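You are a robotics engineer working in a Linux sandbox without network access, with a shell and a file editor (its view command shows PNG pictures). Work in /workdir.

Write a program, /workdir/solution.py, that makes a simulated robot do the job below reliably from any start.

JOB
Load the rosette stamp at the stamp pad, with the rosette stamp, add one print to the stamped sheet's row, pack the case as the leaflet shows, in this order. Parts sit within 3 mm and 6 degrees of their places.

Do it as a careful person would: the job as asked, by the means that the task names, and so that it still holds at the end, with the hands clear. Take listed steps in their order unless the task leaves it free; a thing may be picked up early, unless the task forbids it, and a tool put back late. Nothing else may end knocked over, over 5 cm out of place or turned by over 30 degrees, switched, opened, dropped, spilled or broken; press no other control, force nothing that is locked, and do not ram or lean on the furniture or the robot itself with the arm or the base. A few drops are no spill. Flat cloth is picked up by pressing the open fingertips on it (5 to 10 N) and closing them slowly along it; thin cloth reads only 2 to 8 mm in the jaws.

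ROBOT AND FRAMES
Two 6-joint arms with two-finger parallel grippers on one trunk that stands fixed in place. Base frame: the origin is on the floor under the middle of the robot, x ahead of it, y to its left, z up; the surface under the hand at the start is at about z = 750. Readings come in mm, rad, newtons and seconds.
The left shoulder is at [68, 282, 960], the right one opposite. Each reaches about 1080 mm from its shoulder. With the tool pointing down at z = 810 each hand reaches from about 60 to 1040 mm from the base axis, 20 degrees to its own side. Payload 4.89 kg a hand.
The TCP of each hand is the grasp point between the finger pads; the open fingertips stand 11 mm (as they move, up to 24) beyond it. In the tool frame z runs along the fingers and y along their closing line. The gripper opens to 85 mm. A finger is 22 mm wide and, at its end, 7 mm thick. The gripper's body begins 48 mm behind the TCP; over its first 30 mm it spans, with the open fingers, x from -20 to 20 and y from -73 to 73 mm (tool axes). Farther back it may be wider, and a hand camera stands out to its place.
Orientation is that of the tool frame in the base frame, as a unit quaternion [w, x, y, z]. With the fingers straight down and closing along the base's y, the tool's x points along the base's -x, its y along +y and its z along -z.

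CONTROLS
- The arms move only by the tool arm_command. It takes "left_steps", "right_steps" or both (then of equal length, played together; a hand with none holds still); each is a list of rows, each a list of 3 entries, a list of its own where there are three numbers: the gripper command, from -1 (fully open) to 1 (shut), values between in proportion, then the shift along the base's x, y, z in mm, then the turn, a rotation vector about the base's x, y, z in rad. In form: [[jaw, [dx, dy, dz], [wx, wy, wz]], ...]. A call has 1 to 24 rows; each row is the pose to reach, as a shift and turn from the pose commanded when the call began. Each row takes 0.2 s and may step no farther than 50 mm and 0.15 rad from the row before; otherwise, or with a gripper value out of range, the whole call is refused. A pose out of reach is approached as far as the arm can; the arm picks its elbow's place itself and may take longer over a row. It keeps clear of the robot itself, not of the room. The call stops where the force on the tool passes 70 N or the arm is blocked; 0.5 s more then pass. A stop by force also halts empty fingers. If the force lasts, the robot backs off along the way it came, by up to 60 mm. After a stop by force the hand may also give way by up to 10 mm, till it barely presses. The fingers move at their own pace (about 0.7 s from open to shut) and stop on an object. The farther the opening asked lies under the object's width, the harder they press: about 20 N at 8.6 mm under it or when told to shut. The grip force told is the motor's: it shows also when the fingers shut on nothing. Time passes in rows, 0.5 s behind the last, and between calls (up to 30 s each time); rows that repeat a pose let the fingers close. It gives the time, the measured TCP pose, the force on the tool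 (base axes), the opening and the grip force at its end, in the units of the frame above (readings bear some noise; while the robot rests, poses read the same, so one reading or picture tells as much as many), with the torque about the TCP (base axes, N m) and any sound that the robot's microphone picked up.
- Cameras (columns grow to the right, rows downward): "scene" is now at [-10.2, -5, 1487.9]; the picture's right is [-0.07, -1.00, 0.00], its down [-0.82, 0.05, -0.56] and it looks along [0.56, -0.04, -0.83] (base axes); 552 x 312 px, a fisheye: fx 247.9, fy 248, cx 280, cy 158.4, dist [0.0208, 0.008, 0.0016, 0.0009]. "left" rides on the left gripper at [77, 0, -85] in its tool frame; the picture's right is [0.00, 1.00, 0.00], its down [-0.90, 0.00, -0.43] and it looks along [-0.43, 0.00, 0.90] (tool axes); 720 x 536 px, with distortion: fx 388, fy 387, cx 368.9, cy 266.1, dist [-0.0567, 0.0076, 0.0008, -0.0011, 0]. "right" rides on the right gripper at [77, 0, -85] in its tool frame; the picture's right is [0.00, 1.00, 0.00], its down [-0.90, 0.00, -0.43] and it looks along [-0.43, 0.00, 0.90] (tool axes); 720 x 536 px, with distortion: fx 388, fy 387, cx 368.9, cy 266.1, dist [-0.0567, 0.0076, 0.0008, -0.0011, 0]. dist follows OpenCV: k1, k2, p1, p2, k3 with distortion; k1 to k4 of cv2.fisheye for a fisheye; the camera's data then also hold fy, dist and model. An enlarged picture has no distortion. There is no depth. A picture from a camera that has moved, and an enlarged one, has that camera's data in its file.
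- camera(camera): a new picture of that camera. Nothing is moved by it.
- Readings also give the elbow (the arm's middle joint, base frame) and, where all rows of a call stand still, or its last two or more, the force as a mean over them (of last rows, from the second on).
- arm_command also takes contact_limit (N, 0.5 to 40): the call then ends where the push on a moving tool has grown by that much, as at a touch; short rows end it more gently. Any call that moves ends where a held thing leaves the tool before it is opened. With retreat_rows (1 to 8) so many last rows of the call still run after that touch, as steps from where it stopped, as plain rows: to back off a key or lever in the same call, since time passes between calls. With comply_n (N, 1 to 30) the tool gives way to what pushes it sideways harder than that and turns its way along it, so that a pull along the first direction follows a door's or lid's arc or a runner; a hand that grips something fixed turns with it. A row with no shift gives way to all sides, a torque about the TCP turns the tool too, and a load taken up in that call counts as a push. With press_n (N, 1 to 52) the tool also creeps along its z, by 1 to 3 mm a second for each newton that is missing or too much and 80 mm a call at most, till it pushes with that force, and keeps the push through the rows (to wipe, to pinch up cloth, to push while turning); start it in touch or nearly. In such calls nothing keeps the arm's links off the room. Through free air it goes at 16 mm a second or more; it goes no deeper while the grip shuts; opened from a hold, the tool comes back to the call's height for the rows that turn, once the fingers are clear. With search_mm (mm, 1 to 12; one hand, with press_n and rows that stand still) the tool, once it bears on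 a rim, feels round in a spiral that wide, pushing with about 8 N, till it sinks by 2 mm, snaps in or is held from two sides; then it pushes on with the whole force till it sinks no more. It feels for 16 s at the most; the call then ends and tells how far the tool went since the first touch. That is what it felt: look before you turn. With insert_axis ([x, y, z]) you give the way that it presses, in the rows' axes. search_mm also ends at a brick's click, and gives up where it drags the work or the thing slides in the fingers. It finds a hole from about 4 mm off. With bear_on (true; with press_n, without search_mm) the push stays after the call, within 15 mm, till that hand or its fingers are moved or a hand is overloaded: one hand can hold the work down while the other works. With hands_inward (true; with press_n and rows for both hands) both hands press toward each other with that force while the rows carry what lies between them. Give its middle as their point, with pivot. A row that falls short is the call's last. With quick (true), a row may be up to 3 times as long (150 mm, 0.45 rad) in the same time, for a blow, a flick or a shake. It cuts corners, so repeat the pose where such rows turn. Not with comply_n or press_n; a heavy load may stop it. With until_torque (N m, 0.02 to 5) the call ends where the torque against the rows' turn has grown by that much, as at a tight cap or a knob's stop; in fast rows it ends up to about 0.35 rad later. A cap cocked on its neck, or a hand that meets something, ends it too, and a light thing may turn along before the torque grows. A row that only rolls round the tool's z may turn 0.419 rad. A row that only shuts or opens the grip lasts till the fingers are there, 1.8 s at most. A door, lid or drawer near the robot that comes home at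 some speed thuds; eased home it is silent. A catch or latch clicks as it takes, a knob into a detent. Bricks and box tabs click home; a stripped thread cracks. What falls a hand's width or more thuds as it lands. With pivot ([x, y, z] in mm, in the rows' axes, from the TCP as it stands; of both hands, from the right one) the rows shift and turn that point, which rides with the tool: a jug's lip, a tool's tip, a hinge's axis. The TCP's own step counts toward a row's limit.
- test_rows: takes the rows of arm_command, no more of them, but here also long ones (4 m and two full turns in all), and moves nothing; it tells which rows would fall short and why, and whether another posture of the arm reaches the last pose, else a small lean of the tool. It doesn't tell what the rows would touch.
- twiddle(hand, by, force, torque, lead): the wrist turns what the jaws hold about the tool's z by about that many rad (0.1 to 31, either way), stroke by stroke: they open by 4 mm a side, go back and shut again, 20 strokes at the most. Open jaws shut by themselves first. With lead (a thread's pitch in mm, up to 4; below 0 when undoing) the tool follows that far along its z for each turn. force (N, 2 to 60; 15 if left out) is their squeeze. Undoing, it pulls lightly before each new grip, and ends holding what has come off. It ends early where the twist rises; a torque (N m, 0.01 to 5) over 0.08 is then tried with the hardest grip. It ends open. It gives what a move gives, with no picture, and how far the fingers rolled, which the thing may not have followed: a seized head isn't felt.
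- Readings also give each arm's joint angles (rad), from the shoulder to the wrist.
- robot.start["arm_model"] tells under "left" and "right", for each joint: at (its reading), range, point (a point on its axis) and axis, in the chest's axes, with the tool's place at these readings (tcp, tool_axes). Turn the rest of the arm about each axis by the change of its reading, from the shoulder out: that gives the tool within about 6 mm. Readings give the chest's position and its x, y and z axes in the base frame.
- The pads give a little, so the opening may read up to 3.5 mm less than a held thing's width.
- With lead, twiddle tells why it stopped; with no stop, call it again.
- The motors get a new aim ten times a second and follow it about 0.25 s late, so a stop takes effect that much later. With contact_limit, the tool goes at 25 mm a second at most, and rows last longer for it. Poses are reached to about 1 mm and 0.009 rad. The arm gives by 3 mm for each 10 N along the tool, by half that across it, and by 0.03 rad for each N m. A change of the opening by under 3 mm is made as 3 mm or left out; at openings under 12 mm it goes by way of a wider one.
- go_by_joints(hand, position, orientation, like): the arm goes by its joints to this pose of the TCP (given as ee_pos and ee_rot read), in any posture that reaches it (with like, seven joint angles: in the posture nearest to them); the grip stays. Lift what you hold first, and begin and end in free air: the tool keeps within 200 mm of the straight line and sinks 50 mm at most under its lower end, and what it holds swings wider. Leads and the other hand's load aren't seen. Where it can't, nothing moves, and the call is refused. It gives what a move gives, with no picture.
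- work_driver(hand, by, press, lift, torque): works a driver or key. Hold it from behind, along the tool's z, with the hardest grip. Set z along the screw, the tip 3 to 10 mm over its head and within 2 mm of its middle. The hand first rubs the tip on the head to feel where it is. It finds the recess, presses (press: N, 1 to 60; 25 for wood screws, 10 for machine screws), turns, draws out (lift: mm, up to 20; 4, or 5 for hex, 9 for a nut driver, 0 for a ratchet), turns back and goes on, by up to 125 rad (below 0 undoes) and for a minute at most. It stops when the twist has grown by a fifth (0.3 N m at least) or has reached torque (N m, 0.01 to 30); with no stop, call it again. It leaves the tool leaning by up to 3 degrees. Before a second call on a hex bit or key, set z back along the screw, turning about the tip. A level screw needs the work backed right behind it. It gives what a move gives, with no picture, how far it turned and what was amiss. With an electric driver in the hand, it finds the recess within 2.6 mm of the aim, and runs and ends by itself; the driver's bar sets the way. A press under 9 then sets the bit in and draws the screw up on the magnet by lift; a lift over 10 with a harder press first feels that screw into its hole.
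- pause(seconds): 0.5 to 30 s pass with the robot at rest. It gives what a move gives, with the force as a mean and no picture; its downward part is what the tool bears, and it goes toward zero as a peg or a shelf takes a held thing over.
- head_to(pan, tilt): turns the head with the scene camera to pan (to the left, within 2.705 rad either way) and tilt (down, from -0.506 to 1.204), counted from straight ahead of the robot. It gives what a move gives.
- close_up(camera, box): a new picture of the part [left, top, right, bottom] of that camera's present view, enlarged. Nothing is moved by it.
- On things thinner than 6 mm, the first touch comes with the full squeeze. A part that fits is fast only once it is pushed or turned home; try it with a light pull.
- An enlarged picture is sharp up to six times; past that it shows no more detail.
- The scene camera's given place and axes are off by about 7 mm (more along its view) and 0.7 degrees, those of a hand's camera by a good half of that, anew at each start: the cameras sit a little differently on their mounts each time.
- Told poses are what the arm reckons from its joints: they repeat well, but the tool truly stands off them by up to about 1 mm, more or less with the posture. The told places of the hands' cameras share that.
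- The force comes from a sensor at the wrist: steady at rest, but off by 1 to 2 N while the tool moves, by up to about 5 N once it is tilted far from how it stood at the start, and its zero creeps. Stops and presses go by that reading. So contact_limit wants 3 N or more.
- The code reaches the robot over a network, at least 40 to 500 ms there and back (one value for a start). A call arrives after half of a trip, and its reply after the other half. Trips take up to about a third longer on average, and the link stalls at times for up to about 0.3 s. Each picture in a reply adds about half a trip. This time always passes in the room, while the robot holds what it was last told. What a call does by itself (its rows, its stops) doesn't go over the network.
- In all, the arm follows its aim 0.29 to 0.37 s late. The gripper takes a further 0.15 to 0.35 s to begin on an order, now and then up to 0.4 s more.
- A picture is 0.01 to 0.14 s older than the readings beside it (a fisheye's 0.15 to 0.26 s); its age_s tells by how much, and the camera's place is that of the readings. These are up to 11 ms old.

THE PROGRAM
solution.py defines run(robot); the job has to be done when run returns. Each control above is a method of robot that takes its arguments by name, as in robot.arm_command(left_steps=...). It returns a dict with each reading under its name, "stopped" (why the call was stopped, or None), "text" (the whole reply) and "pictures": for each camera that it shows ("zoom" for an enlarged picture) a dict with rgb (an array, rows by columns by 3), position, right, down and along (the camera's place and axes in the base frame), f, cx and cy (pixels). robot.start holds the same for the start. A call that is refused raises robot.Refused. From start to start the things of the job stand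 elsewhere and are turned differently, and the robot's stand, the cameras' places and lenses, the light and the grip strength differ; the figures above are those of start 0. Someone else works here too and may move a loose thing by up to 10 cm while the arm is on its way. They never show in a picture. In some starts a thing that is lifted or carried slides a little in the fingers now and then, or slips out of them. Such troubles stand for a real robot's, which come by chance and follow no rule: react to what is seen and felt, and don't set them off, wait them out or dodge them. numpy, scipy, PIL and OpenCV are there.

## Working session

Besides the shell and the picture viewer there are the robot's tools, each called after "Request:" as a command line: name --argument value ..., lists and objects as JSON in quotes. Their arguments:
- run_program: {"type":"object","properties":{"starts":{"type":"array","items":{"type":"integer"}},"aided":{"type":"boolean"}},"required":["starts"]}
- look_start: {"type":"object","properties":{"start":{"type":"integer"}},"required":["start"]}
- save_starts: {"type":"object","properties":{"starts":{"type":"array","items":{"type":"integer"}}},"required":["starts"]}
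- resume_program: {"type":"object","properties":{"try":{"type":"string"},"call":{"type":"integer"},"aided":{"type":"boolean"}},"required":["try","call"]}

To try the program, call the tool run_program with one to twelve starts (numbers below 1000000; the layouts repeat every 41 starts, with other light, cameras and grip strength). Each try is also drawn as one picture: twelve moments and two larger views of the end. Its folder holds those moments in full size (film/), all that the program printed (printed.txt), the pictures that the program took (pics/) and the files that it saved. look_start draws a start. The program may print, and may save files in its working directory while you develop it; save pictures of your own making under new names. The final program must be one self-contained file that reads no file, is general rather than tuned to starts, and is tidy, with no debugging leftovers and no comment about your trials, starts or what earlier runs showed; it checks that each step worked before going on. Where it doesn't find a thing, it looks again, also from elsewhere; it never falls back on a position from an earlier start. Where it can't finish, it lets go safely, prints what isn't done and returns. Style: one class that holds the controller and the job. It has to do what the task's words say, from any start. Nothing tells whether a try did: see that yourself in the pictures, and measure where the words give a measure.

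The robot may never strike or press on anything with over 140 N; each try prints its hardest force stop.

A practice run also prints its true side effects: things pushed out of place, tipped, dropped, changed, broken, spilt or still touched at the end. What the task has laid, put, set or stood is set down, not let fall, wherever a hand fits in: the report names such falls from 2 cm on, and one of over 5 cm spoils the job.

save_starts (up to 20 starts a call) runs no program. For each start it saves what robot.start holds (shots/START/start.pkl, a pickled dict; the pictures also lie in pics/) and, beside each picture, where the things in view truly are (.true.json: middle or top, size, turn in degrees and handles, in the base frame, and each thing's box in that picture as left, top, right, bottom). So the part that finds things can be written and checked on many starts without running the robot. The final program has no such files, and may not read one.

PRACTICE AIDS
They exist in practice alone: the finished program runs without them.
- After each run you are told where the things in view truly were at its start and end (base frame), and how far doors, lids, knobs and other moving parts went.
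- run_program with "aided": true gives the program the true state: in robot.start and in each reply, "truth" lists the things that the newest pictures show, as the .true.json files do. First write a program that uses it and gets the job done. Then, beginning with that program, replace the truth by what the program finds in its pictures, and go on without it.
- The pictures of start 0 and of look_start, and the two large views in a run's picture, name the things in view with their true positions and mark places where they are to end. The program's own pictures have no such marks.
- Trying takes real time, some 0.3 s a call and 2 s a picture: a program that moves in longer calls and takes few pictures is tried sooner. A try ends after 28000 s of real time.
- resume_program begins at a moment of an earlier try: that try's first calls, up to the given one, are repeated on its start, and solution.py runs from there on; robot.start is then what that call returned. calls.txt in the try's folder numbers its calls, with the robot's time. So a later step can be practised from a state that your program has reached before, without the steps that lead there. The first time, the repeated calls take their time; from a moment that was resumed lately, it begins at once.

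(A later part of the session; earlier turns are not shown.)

```bash
cd /workdir; cat src/e_finding.py
```

```text
    # ------------------------------------------------------------ finding things

    def note(self, name, where):
        """Record a thing's pose; what is packed goes along with the case."""
        for other in self.packed if name == "case" else ():
            self.at[other] = where @ inverse(self.at["case"]) @ self.at[other]
        self.at[name] = where

    def footings(self, name, where):
        """The heights at which a thing may stand at a place, the likeliest first."""
        if name in PLACES and clearance(level(where[None, :2, 3], DESK + 2), [(SHAPES["case"], self.at["case"])]) < 0:
            return np.array([DESK + PLACES[name][2, 3], DESK + DECK])
        return np.array([DESK + 2, DESK] if name == "lid" else [DESK])

    def measure(self, view, name, guess, reach):
        """A thing's pose near a guess, level on its footing unless the picture says otherwise, and its fit."""
        footings = self.footings(name, guess)
        if len(footings) > 1:
            guess = self.fit(view, name, levelled(guess, footings[0]), STANDING * [1, 1, 8, 1, 1, 1], reach)[0]
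        footing = footings[np.argmin(np.abs(footings - guess[2, 3]))]
        where, quality = self.fit(view, name, levelled(guess, footing), STANDING, reach)
        if quality < 0.85 and name not in ("case", "sheet"):
            askew, gain = self.fit(view, name, where, ASKEW, reach)
            if gain > quality + 0.1:
                return askew, gain
        return where, quality

    def measure_stamp(self, view, name, guess, radius):
        """A stamp's pose, if it shows within a radius of a guess: its label tells its place, its outline its tilt."""
        def outline_fit(label):
            return self.fit(view, name, label @ inverse(TOP), TIPPED, 2.0, label)

        for label in label_places(view, guess @ TOP, radius):
            where, quality = None, 0.5
            for axis in [(0, 0), *polar([0.2] * 6)]:
                start = label @ offset([0, 0, 0, *axis, 0])
                tipped, share = outline_fit(fit_shape(view, PLAIN_RING, start, SHIFTED, (1.0, 0.7, 0.5))[0])
                if share > quality + 0.05:
                    where, quality = tipped, share
                if quality > 0.93:
                    break
            if where is not None:
                score, label = read_emblem(view, fit_shape(view, PLAIN_RING, where @ TOP, SHIFTED, (0.7, 0.5))[0], name)
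                if score > 0.85:
                    exact = fit_shape(view, LABELS[name], label, SHIFTED + TIPPED, (0.4, 0.3, 0.2))[0]
                    return outline_fit(pose(*(exact - label)[:3, 3]) @ label)[0]
        return None

    def standing_stamp(self, view, name, guess, radius):
        """Measure a stamp that is not held and record its pose; false if it does not show near the guess."""
        where = self.measure_stamp(view, name, guess, radius)
        if where is not None:
            top = where @ TOP
            self.note(name, where if tilt(where) > 0.1 else levelled(top, top[2, 3] - STAMP_HEIGHT))
        return where is not None

    def still_there(self, view, name):
        """Measure a thing anew near its known pose; false if it is no longer there."""
        known = self.at[name]
        if name in WELLS:
            return self.standing_stamp(view, name, known, 4)
        if tilt(known) < 0.03:
            known = levelled(known, min(self.footings(name, known), key=lambda z: abs(z - known[2, 3])))
        where, quality = self.fit(view, name, known, STANDING, 2.5)
        if quality > GOOD_FIT[name] and apart(where, known) < 4:
            self.note(name, where)
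            return True
        return False

    def confirm(self, hand, name):
        """Look at a thing from where the hand is; false if it is no longer where it was."""
        return self.still_there(self.look_at(hand, name, self.at[name]), name)

    def search(self, hand, name):
        """Yield guesses at a thing's pose, each with its picture: round where it was last seen, round its
        part of the desk, and on all sides of that. No place is offered more than twice."""
        points = [self.at[name][:2, 3]] if name in self.at else []
        points += list(np.array([(0, 0), (0, 200), (-200, 0), (0, -200)]) + ZONES[name])
        offered = []
        for number, (x, y) in enumerate(points):
            point = np.array([x, y, DESK])
            self.face(hand, point, OVERVIEW, 0.6 * (number % 2))
            view = self.look(hand)
            for guess in self.guesses(view, name, point):
                if sum(apart(guess, other) < 25 for other in offered) < 2:
                    offered.append(guess)
                    yield view, guess

    def glimpse(self, hand, name):
        """Get a big thing's rough pose, for which the camera need not be calibrated."""
        for view, guess in self.search(hand, name):
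            where, quality = self.fit(view, name, guess, 3 * STANDING, 8)
            if quality > 0.6:
                return self.note(name, where)
        raise Setback(f"the {name} is nowhere to be seen")

    def find(self, hand, name):
        """Look for a thing, from elsewhere too, until its pose is known; gives the picture that shows it."""
        examine = self.examine_stamp if name in COLOURS else self.examine
        known = [(None, self.at[name])] if name in self.at else []
        for (_, guess), turn in zip(chain(known, self.search(hand, name)), cycle((0.0, -0.5, 0.5))):
            view = examine(hand, name, guess, turn)
            if view:
                return view
        raise Setback(f"the {name} is nowhere to be seen")

    def guesses(self, view, name, point):
        """The likeliest poses of a thing in a wide picture of what lies round a point."""
        if name in COLOURS:
            places = colour_places(view, COLOURS[name], point, 260)
            places.sort(key=lambda where: clearance(raised(where, 6)[None, :3, 3], self.others(name)) < 6)
        elif name == "hood":
            knobs = colour_places(view, WOOD, point, 260, height=50)[:3]
            places = [where for knob in knobs for where in sketch_places(view, SHAPES[name], knob[:3, 3], 3)[:1]]
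        else:
            places = sketch_places(view, SHAPES[name], point, 200)
        if "leaflet" in self.at:
            places = [where for where in places if (inverse(self.at["leaflet"]) @ where)[1, 3] < 200]
        return places[:3]

    def examine(self, hand, name, guess, turn):
        """Measure a box-like thing from close by; gives the picture if it is near the guess."""
        middle = np.r_[guess[:2, 3], DESK + 10]
        across = wrap(heading(guess) + np.pi / 2 - posture(hand, hand_pose(*middle))[0], np.pi)
        distance = OVERVIEW if name == "sheet" else 150 + 0.8 * SHAPES[name].radius
        self.face(hand, middle, distance, np.clip(across, -0.8, 0.8) + turn)
        view = self.look_at(hand, name, guess)
        starts = [guess, guess @ pose(yaw=np.pi)] if name in ("pad", "lid") else [guess]
        known = heading(self.at.get(name, guess))
        where, quality = max((self.measure(view, name, start, 7) for start in starts),
                             key=lambda found: found[1] + 0.04 * np.cos(heading(found[0]) - known) * (name in self.at))
        if quality > GOOD_FIT[name]:
            self.note(name, where)
            return view
        return None

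    def examine_stamp(self, hand, name, guess, turn):
        """Measure and read the stamp near a guess from close by; gives the picture if it is the one asked for."""
        self.face(hand, np.r_[guess[:2, 3], DESK + 4], 185, turn)
        view = self.look_at(hand, name, levelled(guess, DESK + 4))
        twins = sorted((other for other in WELLS if COLOURS[other] == COLOURS[name]), key=lambda other: other != name)
        for height, twin in product((4, 19, 34), twins):
            if self.standing_stamp(view, twin, levelled(guess, DESK + height), 20):
                return view if twin == name else None
        return None

    def note_stamps(self, hand, names):
        """Note roughly where some stamps stand, so that the fingers keep clear of them."""
        point = np.r_[ZONES[names[0]], DESK]
        self.face(hand, point, OVERVIEW)
        view = self.look(hand)
        for name in names:
            for where in self.guesses(view, name, point)[:1]:
                self.at[name] = where

    def free_spot(self, hand, radius):
        """The middle of a bare patch of desk in front of the sheet, where both hands reach."""
        wanted = transform(self.at["sheet"], [-30, -235, 0])
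        self.face(hand, wanted, 340)
        grain = 4.0
        image, shown = rectify(self.look(hand), pose(*wanted), 240, grain)
        contrast = tones(image) - np.median(tones(image)[shown], axis=0)
        bare = shown & (contrast[..., 0] < 0.55) & (np.linalg.norm(contrast[..., 1:], axis=-1) < 0.3)
        bare = cv2.copyMakeBorder(cv2.medianBlur(bare.astype(np.uint8), 3)[1:-1, 1:-1], *[1] * 4, cv2.BORDER_CONSTANT)
        room = cv2.distanceTransform(bare, cv2.DIST_L2, 5) * grain
        spots = np.argwhere(room > radius)[:, ::-1] * grain - 240 + wanted[:2]
        for x, y in sorted(spots, key=lambda spot: np.linalg.norm(spot - wanted[:2])):
            if clearance(level(circle(radius - 20, x, y), DESK + 5), self.others(None)) >= 20:
                return pose(x, y, DESK)
        raise Setback("there is no free spot on the desk")

    def prints(self, hand, place):
        """The middles of the prints that show near a place on the sheet, in the sheet's frame."""
        centre, grain = self.at["sheet"] @ place, 0.5
        image, shown = rectify(self.look_close(hand, centre[:3, 3], 58), centre, 75, grain)
        outline = transform(inverse(place), level(rectangle(207, 294), 0))[:, :2]
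        paper = shown & (painted([([outline], 1)], 75, grain, 0) > 0.99)
        if not paper.any():
            return []
        ink = tones(image)[..., 2]
        ink = np.where(paper, ink - np.median(ink[paper]), 0)
        pattern = painted([([circle(PRINT)], 1), ([circle(0.65 * PRINT)], 0.3)], PRINT + 3, grain, 0)
        score = match(ink, pattern, np.ones_like(pattern), [0.0])[0]
        score[cv2.matchTemplate(ink, (pattern - pattern.mean()) / pattern.var() / pattern.size, cv2.TM_CCORR) < 0.02] = 0
        return [transform(place, [*(cells * grain), 0])[:2] for value, cells, _ in peaks(score, 8, 30) if value > 0.5]
```

```bash
cd /workdir; cat src/f_handling.py src/g_job.py
```

```text
    # ------------------------------------------------------------ handling things

    def obstacles(self, name, later=False):
        """What the hand and a thing have to keep clear of, now or once the earlier parts are packed."""
        things = [(SHAPES[other], where) for other, where in self.at.items() if other not in (name, "sheet")]
        if later and name in WELLS:
            things += [(SHAPES["lid"], self.at["case"] @ PLACES["lid"])]
        return things + [(TABLE, np.eye(4))]

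    def strain(self, hand, tool, opening, obstacles):
        """How awkward a tool pose is; infinite if the arm cannot take it or the hand hits something."""
        _, stretch, roll = posture(hand, tool)
        stretch = max(stretch, posture(hand, raised(tool, 50))[1])
        if stretch > FULL_STRETCH or abs(roll) > WRIST_ROLL:
            return np.inf
        room = clearance(transform(tool, hand_points(opening)), obstacles)
        if room < 0.5:
            return np.inf
        return max(0.0, stretch - EASY_STRETCH) / 12 + max(0.0, 5 - room) / 3 + 0.15 * roll ** 2

    def best_place(self, hand, name, grip, base, places, later=False):
        """Of the places on a base, the least awkward one for a grip, with its strain."""
        opening, obstacles = SHAPES[name].width + 9, self.obstacles(name, later)
        frame = self.at[base] if base else np.eye(4)
        return min(((self.strain(hand, frame @ place @ grip, opening, obstacles), place) for place in places),
                   key=lambda option: option[0])

    def choose_grip(self, hands, name, stations):
        """The least awkward hand and grip for taking a thing and bringing it to each station, a (base, places) pair."""
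        best, choice = np.inf, None
        for grip, hand in product(sorted(SHAPES[name].grips, key=lambda grip: grip[2, 2]), hands):
            cost = 4 * (np.pi - tilt(grip)) + self.resting[hand]
            for base, places in [(name, [np.eye(4)])] + stations:
                if cost < best:
                    cost += self.best_place(hand, name, grip, base, places, later=base == "case")[0]
            if cost < best:
                best, choice = cost, (hand, grip)
        return choice

    def pick(self, hand, name, grip):
        model = SHAPES[name]
        self.jaws[hand] = model.width + 9
        self.travel(hand, raised(self.at[name] @ grip, 50))
        if not self.confirm(hand, name):
            raise Setback(f"the {name} has been moved")
        target = self.at[name] @ grip
        if self.feel(hand, raised(target, 25), target, stride=5, limit=7):
            self.move(hand, raised(self.tool(hand), 50))
            raise Setback(f"the fingers met something on their way to the {name}")
        self.set_jaws(hand, 0.0)
        if abs(self.opening(hand) - model.width) > 3.5:
            self.set_jaws(hand, model.width + 9)
            self.move(hand, raised(self.tool(hand), 50))
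            raise Setback(f"the fingers did not close on the {name}")
        origin = self.at.pop(name)
        self.held[hand] = Record(name=name, model=model, origin=origin, pose=inverse(self.tool(hand)) @ origin)
        self.packed.discard(name)
        lifted = self.tool(hand)
        self.move(hand, raised(lifted, 8), raised(lifted, 16), raised(lifted, 34), stride=6)

    def carry(self, hand, where):
        """Bring the held thing over a pose, as low as is safe on the way."""
        load = self.held[hand]
        target = where @ inverse(load.pose)
        points = np.vstack([hand_points(round(load.model.width)), transform(load.pose, load.model.skin)])
        obstacles = self.obstacles(load.name)
        for height in (42, 52, 68, 90):
            ends = [raised(end, DESK + height - (end @ load.pose)[2, 3]) for end in (self.tool(hand), target)]
            if all(clearance(transform(step, points), obstacles) > 7 for step in self.line(hand, *ends, 12.0)):
                break
        self.travel(hand, raised(target, DESK + 42 - where[2, 3]), ends[1][2, 3])

    def inspect_hold(self, hand):
        """Measure how the held thing sits in the fingers: by its label if that can be read, else by its outline."""
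        load, tool = self.held[hand], self.tool(hand)
        guess, stamp = tool @ load.pose, load.name in WELLS
        view = self.look_at(hand, load.name, guess)
        where = self.measure_stamp(view, load.name, guess, 12) if stamp else None
        if where is None:
            fits = [self.fit(view, load.name, guess, spread, reach, tool @ pose(z=15))
                    for spread, reach in ((IN_JAWS, 1.5), (2 * IN_JAWS, 4), (2 * IN_JAWS, 8))]
            where, quality = max(fits, key=lambda found: found[1])
            if quality < (0.85 if stamp else 0.55):
                self.put_back(hand)
                raise Setback(f"the {load.name} cannot be made out in the fingers")
        load.pose = inverse(tool) @ where

    def hover(self, hand, base, places):
        """Hold the thing over a place on a base; gives the tool pose at which it would stand there."""
        load = self.held[hand]
        for _ in range(TRIES):
            strain, place = self.best_place(hand, load.name, inverse(load.pose), base, places)
            if strain == np.inf:
                self.put_back(hand)
                raise Setback(f"the {load.name} cannot be brought to its place in this grip")
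            self.carry(hand, self.at[base] @ place if base else place)
            if base is None or self.confirm(hand, base):
                self.inspect_hold(hand)
                return (self.at[base] @ place if base else place) @ inverse(load.pose)
            self.find(hand, base)
        raise Setback(f"the {base} does not stay where it was seen")

    def put(self, hand, base, places):
        """Set the held thing down at one of the places on a base. A stamp is let go just short of touching,
        so that it leaves no mark; anything else once it is felt to stand there. A thing that catches on a
        rim is tried a little to each side."""
        load = self.held[hand]
        entry, end = (7, 1.0) if load.name in WELLS else (13, -2.5)
        for aside in ([], polar([0.9] * 4), polar([1.3] * 6)):
            seat = self.hover(hand, base, places)
            self.move(hand, raised(seat, entry + 12), raised(seat, entry + 1), stride=6)
            for x, y in [(0, 0), *aside]:
                aim = pose(x, y) @ seat
                self.feel(hand, raised(aim, entry), raised(aim, end), stride=1.05, limit=4)
                if self.tool(hand)[2, 3] - seat[2, 3] < 2.7:
                    return self.let_go(hand)
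                self.move(hand, raised(aim, entry + 1), stride=3)
        self.put_back(hand)
        raise Setback(f"the {load.name} does not go into its place")

    def put_back(self, hand):
        """Set the held thing down gently where it was taken from."""
        load = self.held[hand]
        self.carry(hand, load.origin)
        self.feel(hand, raised(load.origin, -8) @ inverse(load.pose), stride=2, limit=4)
        self.let_go(hand)

    def let_go(self, hand):
        load, self.held[hand] = self.held[hand], None
        self.at[load.name] = self.tool(hand) @ load.pose
        self.set_jaws(hand, load.model.width + 9)
        tool = self.tool(hand)
        self.move(hand, raised(tool, 10), raised(tool, 25), raised(tool, 60), stride=12)

    def press(self, hand, seat, force=10.0):
        """Press straight down for a moment, from over the tool pose at which the touch is expected."""
        self.move(hand, raised(seat, 14), raised(seat, 3), stride=6)
        unloaded, reached = self.lift_force(hand), 0.0
        self.feel(hand, raised(seat, -1.5), stride=1.0, limit=force)
        for _ in range(6):
            reached = self.lift_force(hand) - unloaded
            if reached > force - 1 or abs(self.tool(hand)[2, 3] - seat[2, 3]) > 2.8:
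                break
            self.move(hand, raised(self.tool(hand), -min(GIVE * (force - reached), 2.5)), stride=1.0)
        self.play(hand, [self.tool(hand)] * 3)
        miss = abs(self.tool(hand)[2, 3] - seat[2, 3])
        self.move(hand, raised(self.tool(hand), 12), raised(self.tool(hand), 36), stride=4)
        if reached < 0.7 * force or miss > 2.8:
            raise Setback("the stamp could not be pressed down")

    # ------------------------------------------------------------ the job

    def nearer_hand(self, name):
        """The free hand that is better placed for looking at a thing."""
        place = self.at[name][:2, 3] if name in self.at else ZONES[name]
        return min((hand for hand in SIDE if not self.held[hand]),
                   key=lambda hand: np.linalg.norm(place - SHOULDER[:2] * [1, SIDE[hand]]) + 100 * self.resting[hand])

    def holder(self, name):
        return next((hand for hand, load in self.held.items() if load and load.name == name), None)

    def take(self, name, stations, relay=True):
        """Have a thing in a grip that suits the stations, by way of a free spot if need be; gives the hand."""
        if not self.holder(name):
            self.find(self.nearer_hand(name), name)
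            choice = self.choose_grip([hand for hand in SIDE if not self.held[hand]], name, stations)
            if choice:
                self.pick(choice[0], name, choice[1])
            elif relay:
                self.set_aside(name)
                return self.take(name, stations, relay=False)
            else:
                raise Setback(f"there is no way to take the {name}")
        return self.holder(name)

    def set_aside(self, name):
        """Move a thing to a free spot of the desk, turned about as it will lie in the case."""
        spot = self.free_spot(self.holder(name) or self.nearer_hand(name), SHAPES[name].radius + 25)
        places = [spot @ pose(yaw=heading(self.at["case"]) + turn) for turn in (0, -0.6, 0.6, -1.2, 1.2)]
        hand = self.take(name, [(None, places)], relay=False)
        if name == "lid" and "pad" not in self.at:
            self.note("pad", self.held[hand].origin @ inverse(LID_ON_PAD))
        self.put(hand, None, places)

    def plan_print(self):
        """Find the sheet and its row of prints, and work out where the next one belongs."""
        self.find("left", "sheet")
        if abs(wrap(heading(self.at["sheet"]) + np.pi / 2)) > np.pi / 2:
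            self.note("sheet", self.at["sheet"] @ pose(yaw=np.pi))
        self.at.setdefault("leaflet", self.at["sheet"])
        for x, y in product((-50, 50), (120, -120, 0)):
            self.face("left", transform(self.at["sheet"], [x, y, 0]), 220)
            if not self.confirm("left", "sheet"):
                raise Setback("the sheet has been moved")
            row = np.array(self.prints("left", pose(x, y)))
            if len(row) > 1:
                axis, place = np.argmax(np.ptp(row, axis=0)), row.mean(axis=0)
                pitch = np.ptp(row[:, axis]) / (len(row) - 1)
                place[axis] -= np.sign(place[axis]) * pitch * (len(row) + 1) / 2
                self.print_place = pose(*place)
                return
        raise Setback("the sheet shows no row of prints")

    def paper(self, height=0.0):
        """The places on the sheet for the stamp that is to print."""
        return "sheet", [self.print_place @ pose(z=height, yaw=turn) for turn in turns(12)]

    def load_stamp(self):
        hand = self.take("rosette", [self.paper(), self.station("rosette")])
        self.press(hand, self.hover(hand, "pad", [pose(0, -1, FELT, turn) for turn in turns(12)]))

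    def press_print(self):
        """Stand the stamp on the sheet and press on its top. Unlike a held stamp it then lies quite flat,
        and does not push the paper aside."""
        hand = self.take("rosette", [self.paper(), self.station("rosette")])
        footing = np.clip(self.held[hand].origin[2, 3] - self.at["sheet"][2, 3], 0, 1.5)
        self.put(hand, *self.paper(footing + PAPER_GAP))
        if not (self.confirm(hand, "sheet") and self.confirm(hand, "rosette")):
            self.find(hand, "sheet")
            self.find(hand, "rosette")
        stamp = self.at["rosette"]
        if apart(stamp, self.at["sheet"] @ self.print_place) > 1.8 or tilt(stamp) > 0:
            raise Setback("the stamp does not stand in the row")
        tops = [levelled(stamp, DESK) @ pose(yaw=turn) @ pinch(0, 11 * np.cos(lean), STAMP_HEIGHT, 0, lean)
                for lean in (0.25, 0.4, 0.55) for turn in turns(24)]
        top = min(tops, key=lambda tool: self.strain(hand, tool, 0, self.obstacles("rosette")) - 4 * tilt(tool))
        self.jaws[hand] = 0.0
        self.move(hand, raised(self.tool(hand), 10), raised(top, 45))
        self.pressed = True
        self.press(hand, top)

    def print_shows(self):
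        """Lift the stamp off the sheet and look for the new print."""
        hand = self.take("rosette", [self.station("rosette")])
        self.face(hand, (self.at["sheet"] @ self.print_place)[:3, 3], 200)
        if not self.confirm(hand, "sheet"):
            self.find(hand, "sheet")
            raise Setback("the sheet has been moved")
        return any(np.linalg.norm(middle - self.print_place[:2, 3]) < 8 for middle in self.prints(hand, self.print_place))

    def make_print(self):
        """Load the rosette stamp and print with it; a press is repeated only if it has left no print."""
        if not (self.pressed and self.persist(self.print_shows)):
            self.persist(self.load_stamp)
            self.press_print()
            if not self.persist(self.print_shows):
                raise Setback("the stamp has left no print")

    def wait_with_rosette(self):
        """Keep the inked stamp off the desk, and out of the way of the hand that packs the pad."""
        hand = self.holder("rosette")
        if hand == "left":
            load = self.held[hand]
            places = [self.at["sheet"] @ pose(-250, 0, 0, turn) for turn in turns(12)]
            self.carry(hand, self.best_place(hand, "rosette", inverse(load.pose), None, places)[1])
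            self.resting[hand] = True
        elif hand:
            self.set_aside("rosette")

    def station(self, name):
        """The places in the case at which a part is right; the lid goes between the pad and the bay's walls."""
        place = PLACES[name]
        if name == "lid":
            place = inverse(self.at["case"]) @ self.at["pad"] @ LID_ON_PAD
            place = pose(BAY + 0.6 * (place[0, 3] - BAY), place[1, 3], PLACES["lid"][2, 3], heading(place))
        return "case", [place @ pose(yaw=turn) for turn in turns(FOLDS[name])]

    def in_place(self, name):
        error = inverse(self.at["case"] @ self.station(name)[1][0]) @ self.at[name]
        return (np.linalg.norm(error[:2, 3]) < (1.3 if name == "pad" else 2.0) and abs(error[2, 3]) < 3.0
                and tilt(error) < 0.05 and abs(wrap(heading(error), 2 * np.pi / FOLDS[name])) < 0.06)

    def pack(self, name):
        hand = self.take(name, [self.station(name)])
        self.put(hand, *self.station(name))
        self.still_there(self.find(hand, name), "case")
        if not self.in_place(name):
            raise Setback(f"the {name} does not sit right")
        self.packed.add(name)

    def check_contents(self):
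        """See that all parts are still in their places, and pack again any that is not."""
        self.find("right", "case")
        for name in [name for name in PLACES if name not in ("pad", "hood")]:
            if not (name in self.packed and self.confirm("right", name) and self.in_place(name)):
                self.packed.discard(name)
                self.find(self.nearer_hand(name), name)
                if self.in_place(name):
                    self.packed.add(name)
                else:
                    self.persist(self.pack, name)

    def persist(self, step, *arguments):
        """Try a step again after a setback; each step carries on from how things then are."""
        for tries_left in reversed(range(TRIES)):
            try:
                return step(*arguments)
            except Setback as setback:
                if not tries_left:
                    raise
                print(f"Trying again: {setback}.")

    def steps(self):
        def packing(*names):
            return [(f"pack the {name}", self.pack, name) for name in names]

        return [("find the case", self.calibrate, "right"),
                ("find the hood", self.find, "right", "hood"),
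                ("calibrate the left camera", self.calibrate, "left"),
                ("find the row of prints", self.plan_print),
                ("find the rosette", self.find, "left", "rosette"),
                ("find the star", self.find, "left", "star"),
                ("take the lid off the pad", self.set_aside, "lid"),
                ("bring the pad within reach of both hands", self.set_aside, "pad"),
                ("load the rosette stamp and add the print", self.make_print),
                ("make room for packing", self.wait_with_rosette),
                *packing("pad", "lid", "rosette", "star"),
                ("find the stamps in the tray", self.note_stamps, "right", list(COLOURS)[2:]),
                *packing("heart", "sun", "moon", "flower", "arrow"),
                ("check the case's contents", self.check_contents),
                *packing("hood")]

    def withdraw(self):
        """Set down whatever is held and take both hands clear."""
        for hand in sorted(SIDE, key=self.resting.get):
            with suppress(Setback, self.robot.Refused):
                if self.held[hand]:
                    self.persist(self.put_back, hand)
                self.persist(self.rest, hand)

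    def work(self):
        steps = self.steps()
        try:
            for _, *step in steps[self.steps_done:]:
                self.persist(*step)
                self.steps_done += 1
            print("The print is made and the case is packed.")
        except (Setback, self.robot.Refused) as trouble:
            print(f"Stopped: {trouble}.")
            print("Not done: " + "; ".join(title for title, *_ in steps[self.steps_done:]) + ".")
        self.withdraw()


def run(robot):
    StampJob(robot).work()
```

```bash
cd /workdir; cat tools/dev.py; cat tools/all.py; cat /tmp/a.py; ls runs/020_start24 | head -30; sed -n 1,200p runs/020_start24/trace.txt | cut -c1-200 | grep -n "" | sed -n 30,80p
```

```text
# dev.py [run call [patch]] : build the traced program, optionally resuming with the snapshot after that call
import sys,glob,pickle,os,py_compile
a=sys.argv[1:]; blob=None; patch='{}'
if a:
    log,X=pickle.load(open(f'/workdir/runs/{a[0]}/log.pkl','rb')); blob=X[int(a[1])+1]; patch=a[2] if len(a)>2 else '{}'
s=''.join(open(f).read() for f in sorted(glob.glob('/workdir/src/*.py'))+['/workdir/tools/rec.py'])
s+=f"RESUME={blob!r}\nPATCH={patch}\nMAXGUESS={os.environ.get('G',3)}\nMAXSET={os.environ.get('S',3)}\n"+open('/workdir/tools/'+os.environ.get('TAIL','all.py')).read()
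open('/workdir/solution.py','w').write(s); py_compile.compile('/workdir/solution.py',doraise=True)
class Abort(Exception): pass
def run(robot):
    if RESUME:
        robot.start['pictures']={h:robot.camera(camera=h)['pictures'][h] for h in SIDE}
    R,j=traced(robot); t0=time.time()
    if RESUME:
        restore(j,RESUME); vars(j).update(PATCH)
    n=[0]; f=j.search
    def search(h,name):
        for k,x in enumerate(f(h,name)):
            if k>=MAXGUESS: raise Abort('search')
            yield x
    j.search=search; init=Setback.__init__
    def count(s,*a):
        init(s,*a); n[0]+=1; note(f'#{len(R.log)-1} SETBACK',*a)
        if n[0]>MAXSET: raise Abort('setbacks')
    Setback.__init__=count
    try: j.work()
    except Exception: traceback.print_exc(limit=-3,file=__import__('sys').stdout)
    finally: R.save(); print('real',round(time.time()-t0),'cpu',round(time.process_time()),'pictures',sum(x[0] in('camera','close_up') for x in R.log),round(sum(x[2].get('real',0) for x in R.log if x[0] in('camera','close_up'))))
import sys; sys.path.insert(0,'/workdir/tools')
from off import *
run=sys.argv[1]; j,log,V,X=load(run)
for k in range(int(sys.argv[2]),int(sys.argv[3])+1):
    n,a,r=log[k]
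    if n=='arm_command':
        h='left' if 'left_steps' in a else 'right'
        prev=next(log[i][2] for i in range(k-1,-1,-1) if h+'_ee_pos' in log[i][2])
        rows=a[h+'_steps']
        print(k,h,len(rows),'jaw%.2f'%rows[-1][0],'cmd',np.array(rows[-1][1]),'err',np.array(r[h+'_ee_pos'])-prev[h+'_ee_pos']-np.array(rows[-1][1]),'pos',np.array(r[h+'_ee_pos']),'F',r[h+'_ft_force'],'M',r[h+'_moment'],'op',r[h+'_opening'],(r['stopped'] or '')[:60])
    else: print(k,n,a)
calls.txt
film
film.png
log.pkl
pics
printed.txt
solution.py
trace.txt
30:#89 t185  feel False [-0.11  0.42  1.02] [-0.5  0.3  0. ]
31:#92 t188  still sheet True [822.3 9.7 750.5 | -90.3 t0.0] 1.00 
32:#93 t188  still rosette True [954.8 24.5 751.0 | 59.7 t0.0] 0.98 true [955.0, 24.0] 750.0 -120.0 t0
33:#93 SETBACK the stamp does not stand in the row
34:>> Trying again: the stamp does not stand in the row.
35:#95 t191 exam rosette True [954.9 24.5 751.3 | 59.7 t0.0] 1.00 true [955.0, 24.0] 750.0 -120.0 t0
36:#95 t191 grip rosette ('left', [-75.0, -29.0, 0.0], [-3.0, 11.0, 38.0])
37:#97 t194  still rosette True [954.5 24.4 750.7 | 59.7 t0.0] 0.99 true [955.0, 24.0] 750.0 -120.0 t0
38:#102 t206  still pad True [599.1 152.8 750.3 | -20.8 t0.0] 0.97 true [599.0, 153.0] 750.0 -21.0 t0
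39:#103 t206  hold rosette [-0.36 -0.19 -0.14] [ 1.43 -0.05 -0.77] 0.84 12.7 true [600.0, 152.0] 791.0 -111.0 t2
40:#105 t211  feel False [ 0.07 -0.58  0.67] [-1.3 -0.1  4.6]
41:#108 t216 pressed [0.4, 4.6, 10.9, 11.0, -0.5]
42:#110 t220  still sheet False [822.3 9.7 750.5 | -90.3 t0.0] 0.00 
43:#112 t224 exam sheet False guess [822.3 9.7 750.5 | -90.3 t0.0] 0.15 
44:#116 t231 exam sheet True [829.0 20.6 750.7 | -83.7 t0.0] 1.00 
45:#118 t234  still sheet True [829.5 20.2 750.6 | -83.7 t0.0] 1.00 
46:#119 t234  hold rosette [-0.27  0.28  0.73] [-0.02 -0.34  0.02] 1.00 12.7 true [960.0, 51.0] 791.0 -114.0 t0
47:#121 t240  feel False [ 0.09 -0.18  1.42] [-0.6  0.5  0.1]
48:#124 t244  still sheet True [829.5 20.1 750.4 | -83.7 t0.0] 1.00 
49:#125 t244  still rosette True [960.1 50.2 751.1 | 66.4 t0.0] 1.00 true [960.0, 50.0] 750.0 -114.0 t0
50:#133 t258 pressed [0.1, 3.4, 6.1, 8.9, 10.3, 10.9, -0.8]
51:#135 t260 exam rosette True [959.8 50.2 751.1 | 66.4 t0.0] 0.99 true [960.0, 50.0] 750.0 -114.0 t0
52:#135 t260 grip rosette ('left', [-75.0, -29.0, 0.0], [-3.0, 11.0, 38.0])
53:#137 t262  still rosette True [959.9 50.5 751.1 | 66.4 t0.0] 0.99 true [960.0, 50.0] 750.0 -114.0 t0
54:#142 t272  still sheet True [829.2 20.2 750.4 | -83.7 t0.0] 1.00 
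55:#143 t272 prints ([-39.17 133.33] [-64.67 133.83] [-15.67 133.83])
56:#147 t282 exam pad True [598.4 153.2 750.1 | -20.5 t0.0] 0.99 true [599.0, 153.0] 750.0 -20.0 t0
57:#147 t282 grip pad ('right', [0.0, -0.0, 0.0], [-0.0, 0.0, 23.0])
58:#149 t287  still pad True [598.4 153.0 750.4 | -20.6 t0.0] 0.99 true [599.0, 153.0] 750.0 -20.0 t0
59:#154 t299  still case True [631.0 -239.7 749.7 | -89.6 t0.0] 0.99 true [632.0, -240.0] 750.0 -90.0 t0
60:#155 t299  hold pad [-0.02 -0.19  0.13] [0.02 0.1  0.19] 0.85 60.5 true [630.0, -173.0] 791.0 -90.0 t0
61:#157 t305  feel True [-0.2   0.77  0.81] [-0.3  0.3  0.6]
62:#161 t313 exam pad True [630.2 -170.8 756.0 | -89.6 t0.0] 0.99 true [631.0, -172.0] 756.0 -90.0 t0
63:#161 t313  still case True [631.3 -239.7 749.6 | -89.5 t0.0] 1.00 true [632.0, -240.0] 750.0 -90.0 t0
64:#161 t313 PLACED pad True [-0.88 -0.61  0.75] -0.04 0.02
65:#163 t318 exam lid True [587.5 40.7 750.7 | -20.7 t0.0] 1.00 true [588.0, 40.0] 750.0 -21.0 t0
66:#163 t318 grip lid ('right', [0.0, -0.0, 0.0], [52.0, 0.0, 25.0])
67:#165 t323  still lid True [587.3 41.1 750.5 | -20.7 t0.0] 1.00 true [588.0, 40.0] 750.0 -21.0 t0
68:#170 t334  still case True [631.4 -239.7 749.8 | -89.6 t0.0] 0.97 true [632.0, -240.0] 750.0 -90.0 t0
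69:#171 t334  hold lid [ 0.3  -0.29  0.35] [-0.11  0.04  0.09] 0.94 63.2 true [628.0, -171.0] 792.0 -89.0 t0
70:#173 t340  feel True [0.61 0.57 0.7 ] [-0.3  0.3  1.4]
71:#177 t348 exam lid True [629.2 -170.8 758.1 | -89.7 t0.0] 1.00 true [630.0, -172.0] 758.0 -90.0 t0
72:#177 t348  still case True [631.3 -239.7 749.7 | -89.6 t0.0] 1.00 true [632.0, -240.0] 750.0 -90.0 t0
73:#177 t348 PLACED lid True [-0.47  0.43  0.72] -0.11 0.00
74:#180 t358  still case True [631.9 -240.3 750.1 | -89.5 t0.0] 1.00 true [632.0, -240.0] 750.0 -90.0 t0
75:#181 t358  hold rosette [ 0.05 -0.61  0.72] [ 0.04  0.77 -0.01] 1.00 12.7 true [652.0, -246.0] 791.0 -90.0 t0
76:#183 t364  feel False [ 0.04 -0.02  1.42] [-0.5 -0.6  0.4]
77:#187 t371 exam rosette True [652.0 -245.8 756.6 | 90.3 t0.0] 1.00 true [652.0, -246.0] 756.0 -90.0 t0
78:#187 t371  still case True [631.9 -240.5 750.1 | -89.4 t0.0] 1.00 true [632.0, -240.0] 750.0 -90.0 t0
79:#187 t371 PLACED rosette True [-0.11  0.05  0.98] -0.25 0.01
80:#189 t376 exam star True [799.5 161.9 750.4 | -26.0 t0.0] 1.00 true [799.0, 162.0] 750.0 -26.0 t0
```

```bash
cd /workdir; cat tools/ed.py tools/off.py tools/vw.py tools/build.sh; df -h /workdir | tail -1; nproc
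```

```text
import glob
def rep(old,new,count=1):
    hits=[f for f in sorted(glob.glob('/workdir/src/*.py')) if old in open(f).read()]
    assert len(hits)==1,(hits,old); s=open(hits[0]).read(); assert count==0 or s.count(old)==count,(s.count(old),old); open(hits[0],'w').write(s.replace(old,new))
def block(start,end,new):
    "replace from start up to (not including) end; end None = end of file"
    hits=[f for f in sorted(glob.glob('/workdir/src/*.py')) if start in open(f).read()]
    assert len(hits)==1,(hits,start); s=open(hits[0]).read(); a=s.index(start); b=len(s) if end is None else s.index(end,a+1); open(hits[0],'w').write(s[:a]+new+s[b:])
# offline helpers: load the built program's namespace and the views of a log
import sys,pickle,glob,types,numpy as np,cv2,os
src=''.join(open(f).read() for f in sorted(glob.glob('/workdir/src/*.py')))
exec(src,globals())
np.set_printoptions(precision=2,suppress=True,linewidth=200)
def brief(T): return f"[{T[0,3]:.2f} {T[1,3]:.2f} {T[2,3]:.2f} | {np.degrees(heading(T)):.1f} t{np.degrees(tilt(T)):.1f}]"
FULL={'case':'stamp case','pad':'stamp pad','lid':'stamp pad lid','hood':'clear hood','sheet':'stamped sheet'}
def true(reply,n):
    for t in reply.get('truth') or []:
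        if t['name']==FULL.get(n,n+' stamp'): return pose(t['centre'][0],t['centre'][1],t['foot_top_z'][0],np.radians(t['yaw']))
def dec(r):
    r=dict(r); r['pictures']={k:{**p,'rgb':cv2.imdecode(p['rgb'],1)} for k,p in r.get('pictures',{}).items()}; return r
def load(run):
    log,extra=pickle.load(open(f'/workdir/runs/{run}/log.pkl','rb'))
    j=StampJob(types.SimpleNamespace(start=dec(log[0][2])))
    if isinstance(extra,dict) and "left" in extra: j.optics={h:np.r_[T[:3,3],Rotation.from_matrix(T[:3,:3]).as_rotvec(),0] for h,T in extra.items()}
    V={}
    for k,(n,a,r) in enumerate(log):
        j.state.update(r)
        if n in('camera','close_up') and a['camera'] in SIDE:
            def mk(r=r,a=a,st=dict(j.state),n=n,k=k):
                if k in extra: restore(j,extra[k])
                j.state=dict(st); v=j.as_view(a['camera'],dec(r)['pictures']['zoom' if n=='close_up' else a['camera']]); v.hand=a['camera']; v.reply=r; return v
            V[k]=mk
    return j,log,V,extra
def show(v,gain=None):
    g=gain or 255/np.percentile(v.rgb,99.5)
    return np.ascontiguousarray((255*np.clip(v.rgb*g/255,0,1)**0.8).astype(np.uint8))
def dots(im,px,c=(0,255,0),r=1):
    for p in px: cv2.circle(im,(int(p[0]*16),int(p[1]*16)),int(r*16),c,-1,cv2.LINE_AA,4)
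def overlay(v,name,T,screens=(),im=None,c=(0,255,0)):
    im=show(v) if im is None else im
    p,_,_=model_edges(v,SHAPES[name],T,screens); dots(im,project(v,transform(T,p)),c); return im
def sheet(ims,cols,w,out):
    ims=[cv2.resize(i,(w,int(i.shape[0]*w/i.shape[1])),interpolation=cv2.INTER_AREA) for i in ims]
    h=max(i.shape[0] for i in ims); M=np.zeros((h*-(-len(ims)//cols),w*cols,3),np.uint8)
    for k,i in enumerate(ims): M[(k//cols)*h:(k//cols)*h+i.shape[0],(k%cols)*w:(k%cols+1)*w]=i
    cv2.imwrite(out,M[...,::-1])
from scipy.spatial import cKDTree
from scipy.optimize import least_squares
def dimfit(views,make,p0,sig,T0,free=(1,1,1,0,0,1),scopes=(2,1.2,0.8,0.6),screens=(),perview=0.25):
    """joint fit of dims, one pose, and a small camera shift per view"""
    names=list(p0); n=len(names); fr=np.array(free,float)*[3,3,3,.03,.03,.03]
    x=np.zeros(n+6+3*len(views)); S=np.r_[[sig.get(k,1.0) for k in names],fr,np.full(3*len(views),perview)]
    def un(x):
        y=x*S; m=make(**{k:p0[k]+y[i] for i,k in enumerate(names)}); T=T0@offset(y[n:n+6])
        return m,[pose(*y[n+6+3*i:n+9+3*i])@T for i in range(len(views))],T
    for sc in scopes:
        m,Ts,_=un(x); E=[seen_edges(v,m,T,screens,sc) for v,T in zip(views,Ts)]
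        def res(x):
            m,Ts,_=un(x); m.spacing*=0.7; out=[]
            for v,T,e in zip(views,Ts,E):
                p,d,_=model_edges(v,m,T,()); px=project(v,transform(T,p)); t=project(v,transform(T,p+0.1*d))-px; t/=np.linalg.norm(t,axis=1,keepdims=True); nn=np.c_[t[:,1],-t[:,0]]
                _,i=cKDTree(np.c_[px,nn*3*e.scale]).query(np.c_[e.found,e.inward*3*e.scale])
                out.append(np.sum((px[i]-e.found)*nn[i],1)/e.scale*e.weight)
            return np.concatenate(out)
        for it in range(3):
            r=res(x); J=np.array([(res(x+0.05*(np.arange(len(x))==k))-r)/0.05 if S[k] else 0*r for k in range(len(x))]).T
            J=np.clip(J,-8*S,8*S) if False else J
            w=1/(1+(r/(sc/3))**2)**2/0.5**2
            x=x-np.linalg.solve(J.T@(J*w[:,None])+np.eye(len(x)),J.T@(w*r)+x)
    m,Ts,T=un(x); y=x*S
    print({k:round(p0[k]+y[i],2) for i,k in enumerate(names)},brief(T),'med',np.median(np.abs(res(x))).round(3)); print(y[n+6:].reshape(-1,3).T)
    return m,Ts
def ov(v,m,T):
    im=show(v); p,_,_=model_edges(v,m,T,()); dots(im,project(v,transform(T,p)),(255,0,0)); return im
def restore(j,blob):
    d=pickle.loads(blob); d['held']={h:l and Record(name=l[0],model=SHAPES[l[0]],pose=l[1],origin=l[2] if len(l)>2 else None) for h,l in d['held'].items()}; vars(j).update(d)
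def fmt(x):
    if isinstance(x,np.ndarray) and x.shape==(4,4): return brief(x)
    if isinstance(x,(float,np.floating)): return f'{x:.2f}'
    if isinstance(x,(tuple,list)): return '('+' '.join(fmt(y) for y in x)+')'
    return str(x)
# vw.py run cols width call[:name[,name]] ...  -> /tmp/m.png (overlay of the believed poses after the picture)
import sys; sys.path.insert(0,'/workdir/tools')
from off import *
j,log,V,X=load(sys.argv[1]); ims=[]
for a in sys.argv[4:]:
    k,*n=a.split(':'); k=int(k); v=V[k](); im=show(v)
    if k+1 in X: restore(j,X[k+1])
    for m in (n[0].split(',') if n else []):
        l=j.held[v.hand]; T=v.tool@l.pose if l and l.name==m else j.at.get(m)
        if T is not None: overlay(v,m,T,j.others(m),im)
    cv2.putText(im,str(k),(5,25),0,0.9,(255,255,0),2); ims.append(im)
sheet(ims,int(sys.argv[2]),int(sys.argv[3]),'/tmp/m.png')
#!/bin/bash
cd /workdir
if [ -n "$1" ]; then cat src/*.py tools/rec.py tools/$1 > solution.py; else cat src/*.py > solution.py; fi
python3 -m py_compile solution.py && wc -l solution.py
/dev/vda        252G  3.5G   78G   5% /
2
```

```bash
cd /workdir; python3 /tmp/a.py 020_start24 88 110 | cut -c1-220; python3 /tmp/a.py 020_start24 138 141 | cut -c1-220; python3 tools/vw.py 020_start24 4 400 92:sheet 95:sheet 97:sheet 110:sheet; cat tools/rec.py
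```

```text
88 left 6 jaw1.00 cmd [  0.31  -0.12 -31.82] err [0.69 0.12 0.12] pos [943.6  27.7 797.9] F [-1.0, 0.2, 0.0] M [0.02, -0.07, -0.01] op 12.7 
89 left 8 jaw1.00 cmd [-0.69 -0.12 -7.12] err [-0.11  0.42  0.02] pos [942.8  28.  790.8] F [-0.5, 0.3, 0.0] M [0.0, -0.02, -0.02] op 12.7 
90 left 1 jaw0.48 cmd [0. 0. 0.] err [0. 0. 0.] pos [942.8  28.  790.8] F [-0.5, 0.2, 0.2] M [0.02, -0.01, -0.01] op 22.7 
91 left 6 jaw0.48 cmd [ 0.  0. 60.] err [-0.5 -0.1  0.2] pos [942.3  27.9 851. ] F [-0.9, 0.4, -0.3] M [0.0, -0.09, -0.04] op 22.7 
92 camera {'camera': 'left'}
93 close_up {'camera': 'left', 'box': [267, 119, 480, 278]}
94 left 6 jaw0.48 cmd [ 3.   -0.65  0.57] err [ 0.5  -0.45  0.43] pos [945.8  26.8 852. ] F [-0.7, 0.4, 0.5] M [-0.02, -0.03, -0.02] op 22.7 
95 close_up {'camera': 'left', 'box': [268, 132, 477, 287]}
96 left 5 jaw0.48 cmd [ -2.19   0.82 -12.91] err [-0.51 -0.52  0.11] pos [943.1  27.1 839.2] F [-0.5, 0.4, 0.2] M [-0.02, 0.0, -0.04] op 22.7 
97 close_up {'camera': 'left', 'box': [263, 133, 485, 299]}
98 left 12 jaw0.48 cmd [  0.12   0.35 -50.69] err [ 0.48  0.35 -0.41] pos [943.7  27.8 788.1] F [-0.2, 0.1, 0.5] M [0.03, 0.04, -0.03] op 22.7 
99 left 1 jaw1.00 cmd [0. 0. 0.] err [0.  0.  0.1] pos [943.7  27.8 788.2] F [-0.3, 0.0, 0.3] M [0.02, 0.0, -0.02] op 12.7 
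100 left 8 jaw1.00 cmd [ 0.  0. 34.] err [-0.1  0.4 -0.7] pos [943.6  28.2 821.5] F [-0.6, 0.4, -0.7] M [-0.03, -0.09, -0.05] op 12.7 
101 left 17 jaw1.00 cmd [-355.26  125.27    7.96] err [-0.24 -0.07  0.04] pos [588.1 153.4 829.5] F [-0.3, -0.1, 0.0] M [0.06, 0.0, -0.01] op 12.7 
102 close_up {'camera': 'left', 'box': [178, 75, 569, 366]}
103 close_up {'camera': 'left', 'box': [236, 227, 508, 429]}
104 left 5 jaw1.00 cmd [ -0.97  -0.72 -27.47] err [0.17 0.42 0.47] pos [587.3 153.1 802.5] F [-0.7, 0.4, 0.4] M [-0.02, -0.03, -0.03] op 12.7 
105 left 5 jaw1.00 cmd [-0.17 -0.42 -4.97] err [ 0.07 -0.58  2.17] pos [587.2 152.1 799.7] F [-1.3, -0.1, 4.6] M [0.06, -0.1, 0.03] op 12.7 
106 left 3 jaw1.00 cmd [ 0.   0.  -2.5] err [ 0.  -0.1  2.3] pos [587.2 152.  799.5] F [-2.0, 1.2, 10.9] M [0.02, -0.13, -0.01] op 12.7 
107 left 3 jaw1.00 cmd [0. 0. 0.] err [ 0.2 -0.1  0. ] pos [587.4 151.9 799.5] F [-1.6, 0.5, 11.0] M [0.06, -0.13, 0.02] op 12.7 
108 left 11 jaw1.00 cmd [ 0.  0. 36.] err [-0.6  0.2 -4.3] pos [586.8 152.1 831.2] F [-0.3, 0.3, -0.5] M [-0.01, -0.05, -0.04] op 12.7 
109 left 17 jaw1.00 cmd [ 357.58 -125.26   -2.02] err [ 0.62  0.16 -0.58] pos [945.   27.  828.6] F [-0.7, 0.7, -0.1] M [-0.06, -0.06, -0.05] op 12.7 
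110 camera {'camera': 'left'}
138 left 11 jaw0.48 cmd [ -0.17  -0.48 -49.93] err [-0.03 -0.92 -0.57] pos [948.3  51.3 788.3] F [-0.1, 0.0, 0.5] M [0.04, 0.04, -0.01] op 21.9 
139 left 1 jaw1.00 cmd [0. 0. 0.] err [-0.1  0.   0. ] pos [948.2  51.3 788.3] F [-0.6, -0.1, -0.1] M [0.05, -0.05, -0.01] op 12.7 
140 left 8 jaw1.00 cmd [ 0.  0. 34.] err [0.  0.3 0.5] pos [948.2  51.6 822.8] F [-0.6, 0.1, -0.2] M [0.02, -0.04, -0.03] op 12.7 
141 left 7 jaw1.00 cmd [-1.01  1.65 37.86] err [-0.39  0.25  0.04] pos [946.8  53.5 860.7] F [-0.2, 0.0, 0.0] M [0.04, 0.01, 0.0] op 12.7 


# ======== practice only ========
import pickle, time, traceback
np.set_printoptions(precision=2,suppress=True,linewidth=200)
TRACE=open('trace.txt','w'); _print=print
def note(*a,**k): _print(*a,file=TRACE,flush=True)
def print(*a,**k): _print(*a,**k); note('>>',*a)
class Rec:
    def __init__(s,robot):
        s.r=robot; s.start=robot.start; s.Refused=robot.Refused; s.log=[('start',{},s.strip(robot.start))]; s.T={}; s.tr(robot.start); s.snaps={}; s.job=None
    def strip(s,r):
        r=dict(r); r['pictures']={k:{a:(b if a!='rgb' else cv2.imencode('.png',b,[cv2.IMWRITE_PNG_COMPRESSION,1])[1]) for a,b in p.items()} for k,p in r.get('pictures',{}).items()}; return r
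    def tr(s,r):
        for t in r.get('truth') or []: s.T[t['name']]=t
    def __getattr__(s,n):
        def f(**k):
            s.snaps[len(s.log)]=snap(s.job)
            t0=time.time(); r=getattr(s.r,n)(**k); r['real']=time.time()-t0; s.log.append((n,k,s.strip(r))); s.tr(r)
            if r.get('stopped') and 'as much as was asked' not in r['stopped']: note(f'   #{len(s.log)-1} STOP',r['stopped'])
            if 'heard' in r.get('text','') or 'sound' in r.get('text',''): note(f'   #{len(s.log)-1} SOUND',[l for l in r['text'].split('\n') if 'heard' in l or 'sound' in l])
            return r
        return f
    def save(s): pickle.dump((s.log,s.snaps),open('log.pkl','wb'))
    def true(s,n):
        t=s.T.get({'case':'stamp case','pad':'stamp pad','lid':'stamp pad lid','hood':'clear hood'}.get(n,n+' stamp'))
        return '' if t is None else f"true {t['centre'][:2]} {t['foot_top_z'][0]} {t['yaw']} t{t['tilt']}"
def snap(j):
    d={k:v for k,v in vars(j).items() if k not in('robot','state','lens','held') and not callable(v)}
    d['held']={h:l and (l.name,l.pose.copy(),l.origin) for h,l in j.held.items()}
    return pickle.dumps(d)
def restore(j,blob):
    d=pickle.loads(blob); d['held']={h:l and Record(name=l[0],model=SHAPES[l[0]],pose=l[1],origin=l[2] if len(l)>2 else None) for h,l in d['held'].items()}; vars(j).update(d)
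def brief(T): return f"[{T[0,3]:.1f} {T[1,3]:.1f} {T[2,3]:.1f} | {np.degrees(heading(T)):.1f} t{np.degrees(tilt(T)):.1f}]"
def fmt(x):
    if isinstance(x,np.ndarray) and x.shape==(4,4): return brief(x)
    if isinstance(x,(float,np.floating)): return f'{x:.2f}'
    if isinstance(x,(tuple,list)): return '('+' '.join(fmt(y) for y in x)+')'
    return str(x)
def traced(robot):
    R=Rec(robot); j=StampJob(R); R.job=j
    def say(*a): note(f"#{len(R.log)-1} t{j.state['time']:.0f}",*a,flush=True)
    def hook(n,after):
        f=getattr(j,n)
        def g(*a,**k):
            r=f(*a,**k); after(r,*a,**k); return r
        setattr(j,n,g)
    last={}
    def onfit(r,v,n,*a):
        if last.get((n,'v')) is not v or r[1]>last[n][1]: last[n]=r
        last[n,'v']=v
    hook('fit',onfit)
    hook('calibrate',lambda r,h:say('calib',h,j.optics[h][:3],j.optics[h][3:]*1000,brief(j.at['case'])))
    for m in('examine','examine_stamp'): hook(m,lambda r,h,n,g,t:say('exam',n,bool(r),brief(j.at[n]) if r else 'guess '+brief(g),fmt(last.get(n,[0,0])[1]),R.true(n)))
    hook('still_there',lambda r,v,n:say(' still',n,r,brief(j.at[n]),fmt(last.get(n,[0,0])[1]),R.true(n)))
    hook('choose_grip',lambda r,h,n,s:say('grip',n,r and (r[0],np.degrees(Rotation.from_matrix((r[1]@DOWNWARD)[:3,:3]).as_euler('ZYX')).round().tolist(),r[1][:3,3].round().tolist())))
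    hook('prints',lambda r,h,p:say('prints',fmt(r)))
    hook('free_spot',lambda r,*a:say('spot',fmt(r)))
    f0=j.inspect_hold
    def ih(h):
        l=j.held[h]; p=l.pose.copy(); f0(h); d=l.pose@inverse(p); say(' hold',l.name,(l.pose[:3,3]-p[:3,3]),np.degrees(Rotation.from_matrix(d[:3,:3]).as_rotvec()),fmt(last.get(l.name,[0,0])[1]),j.opening(h),R.true(l.name))
    j.inspect_hold=ih
    def onhover(r,h,*a): last['seat']=r
    hook('hover',onhover)
    def onfeel(r,h,*w,**k):
        if j.held[h]: say(' feel',r,j.tool(h)[:3,3]-last['seat'][:3,3],np.array(j.state[h+'_ft_force']))
    hook('feel',onfeel)
    def onplace(r,n):
        f=FOLDS[n]; e=inverse(j.at['case']@j.station(n)[1][0])@j.at[n]; say('PLACED',n,r,e[:3,3],fmt(np.degrees(wrap(heading(e),2*np.pi/f))),fmt(np.degrees(tilt(e))))
    hook('in_place',onplace)
    hook('press',lambda r,h,*a:say('pressed',[round(x[2][h+'_ft_force'][2],1) for x in R.log[-7:] if x[0]=='arm_command']))
    return R,j
```

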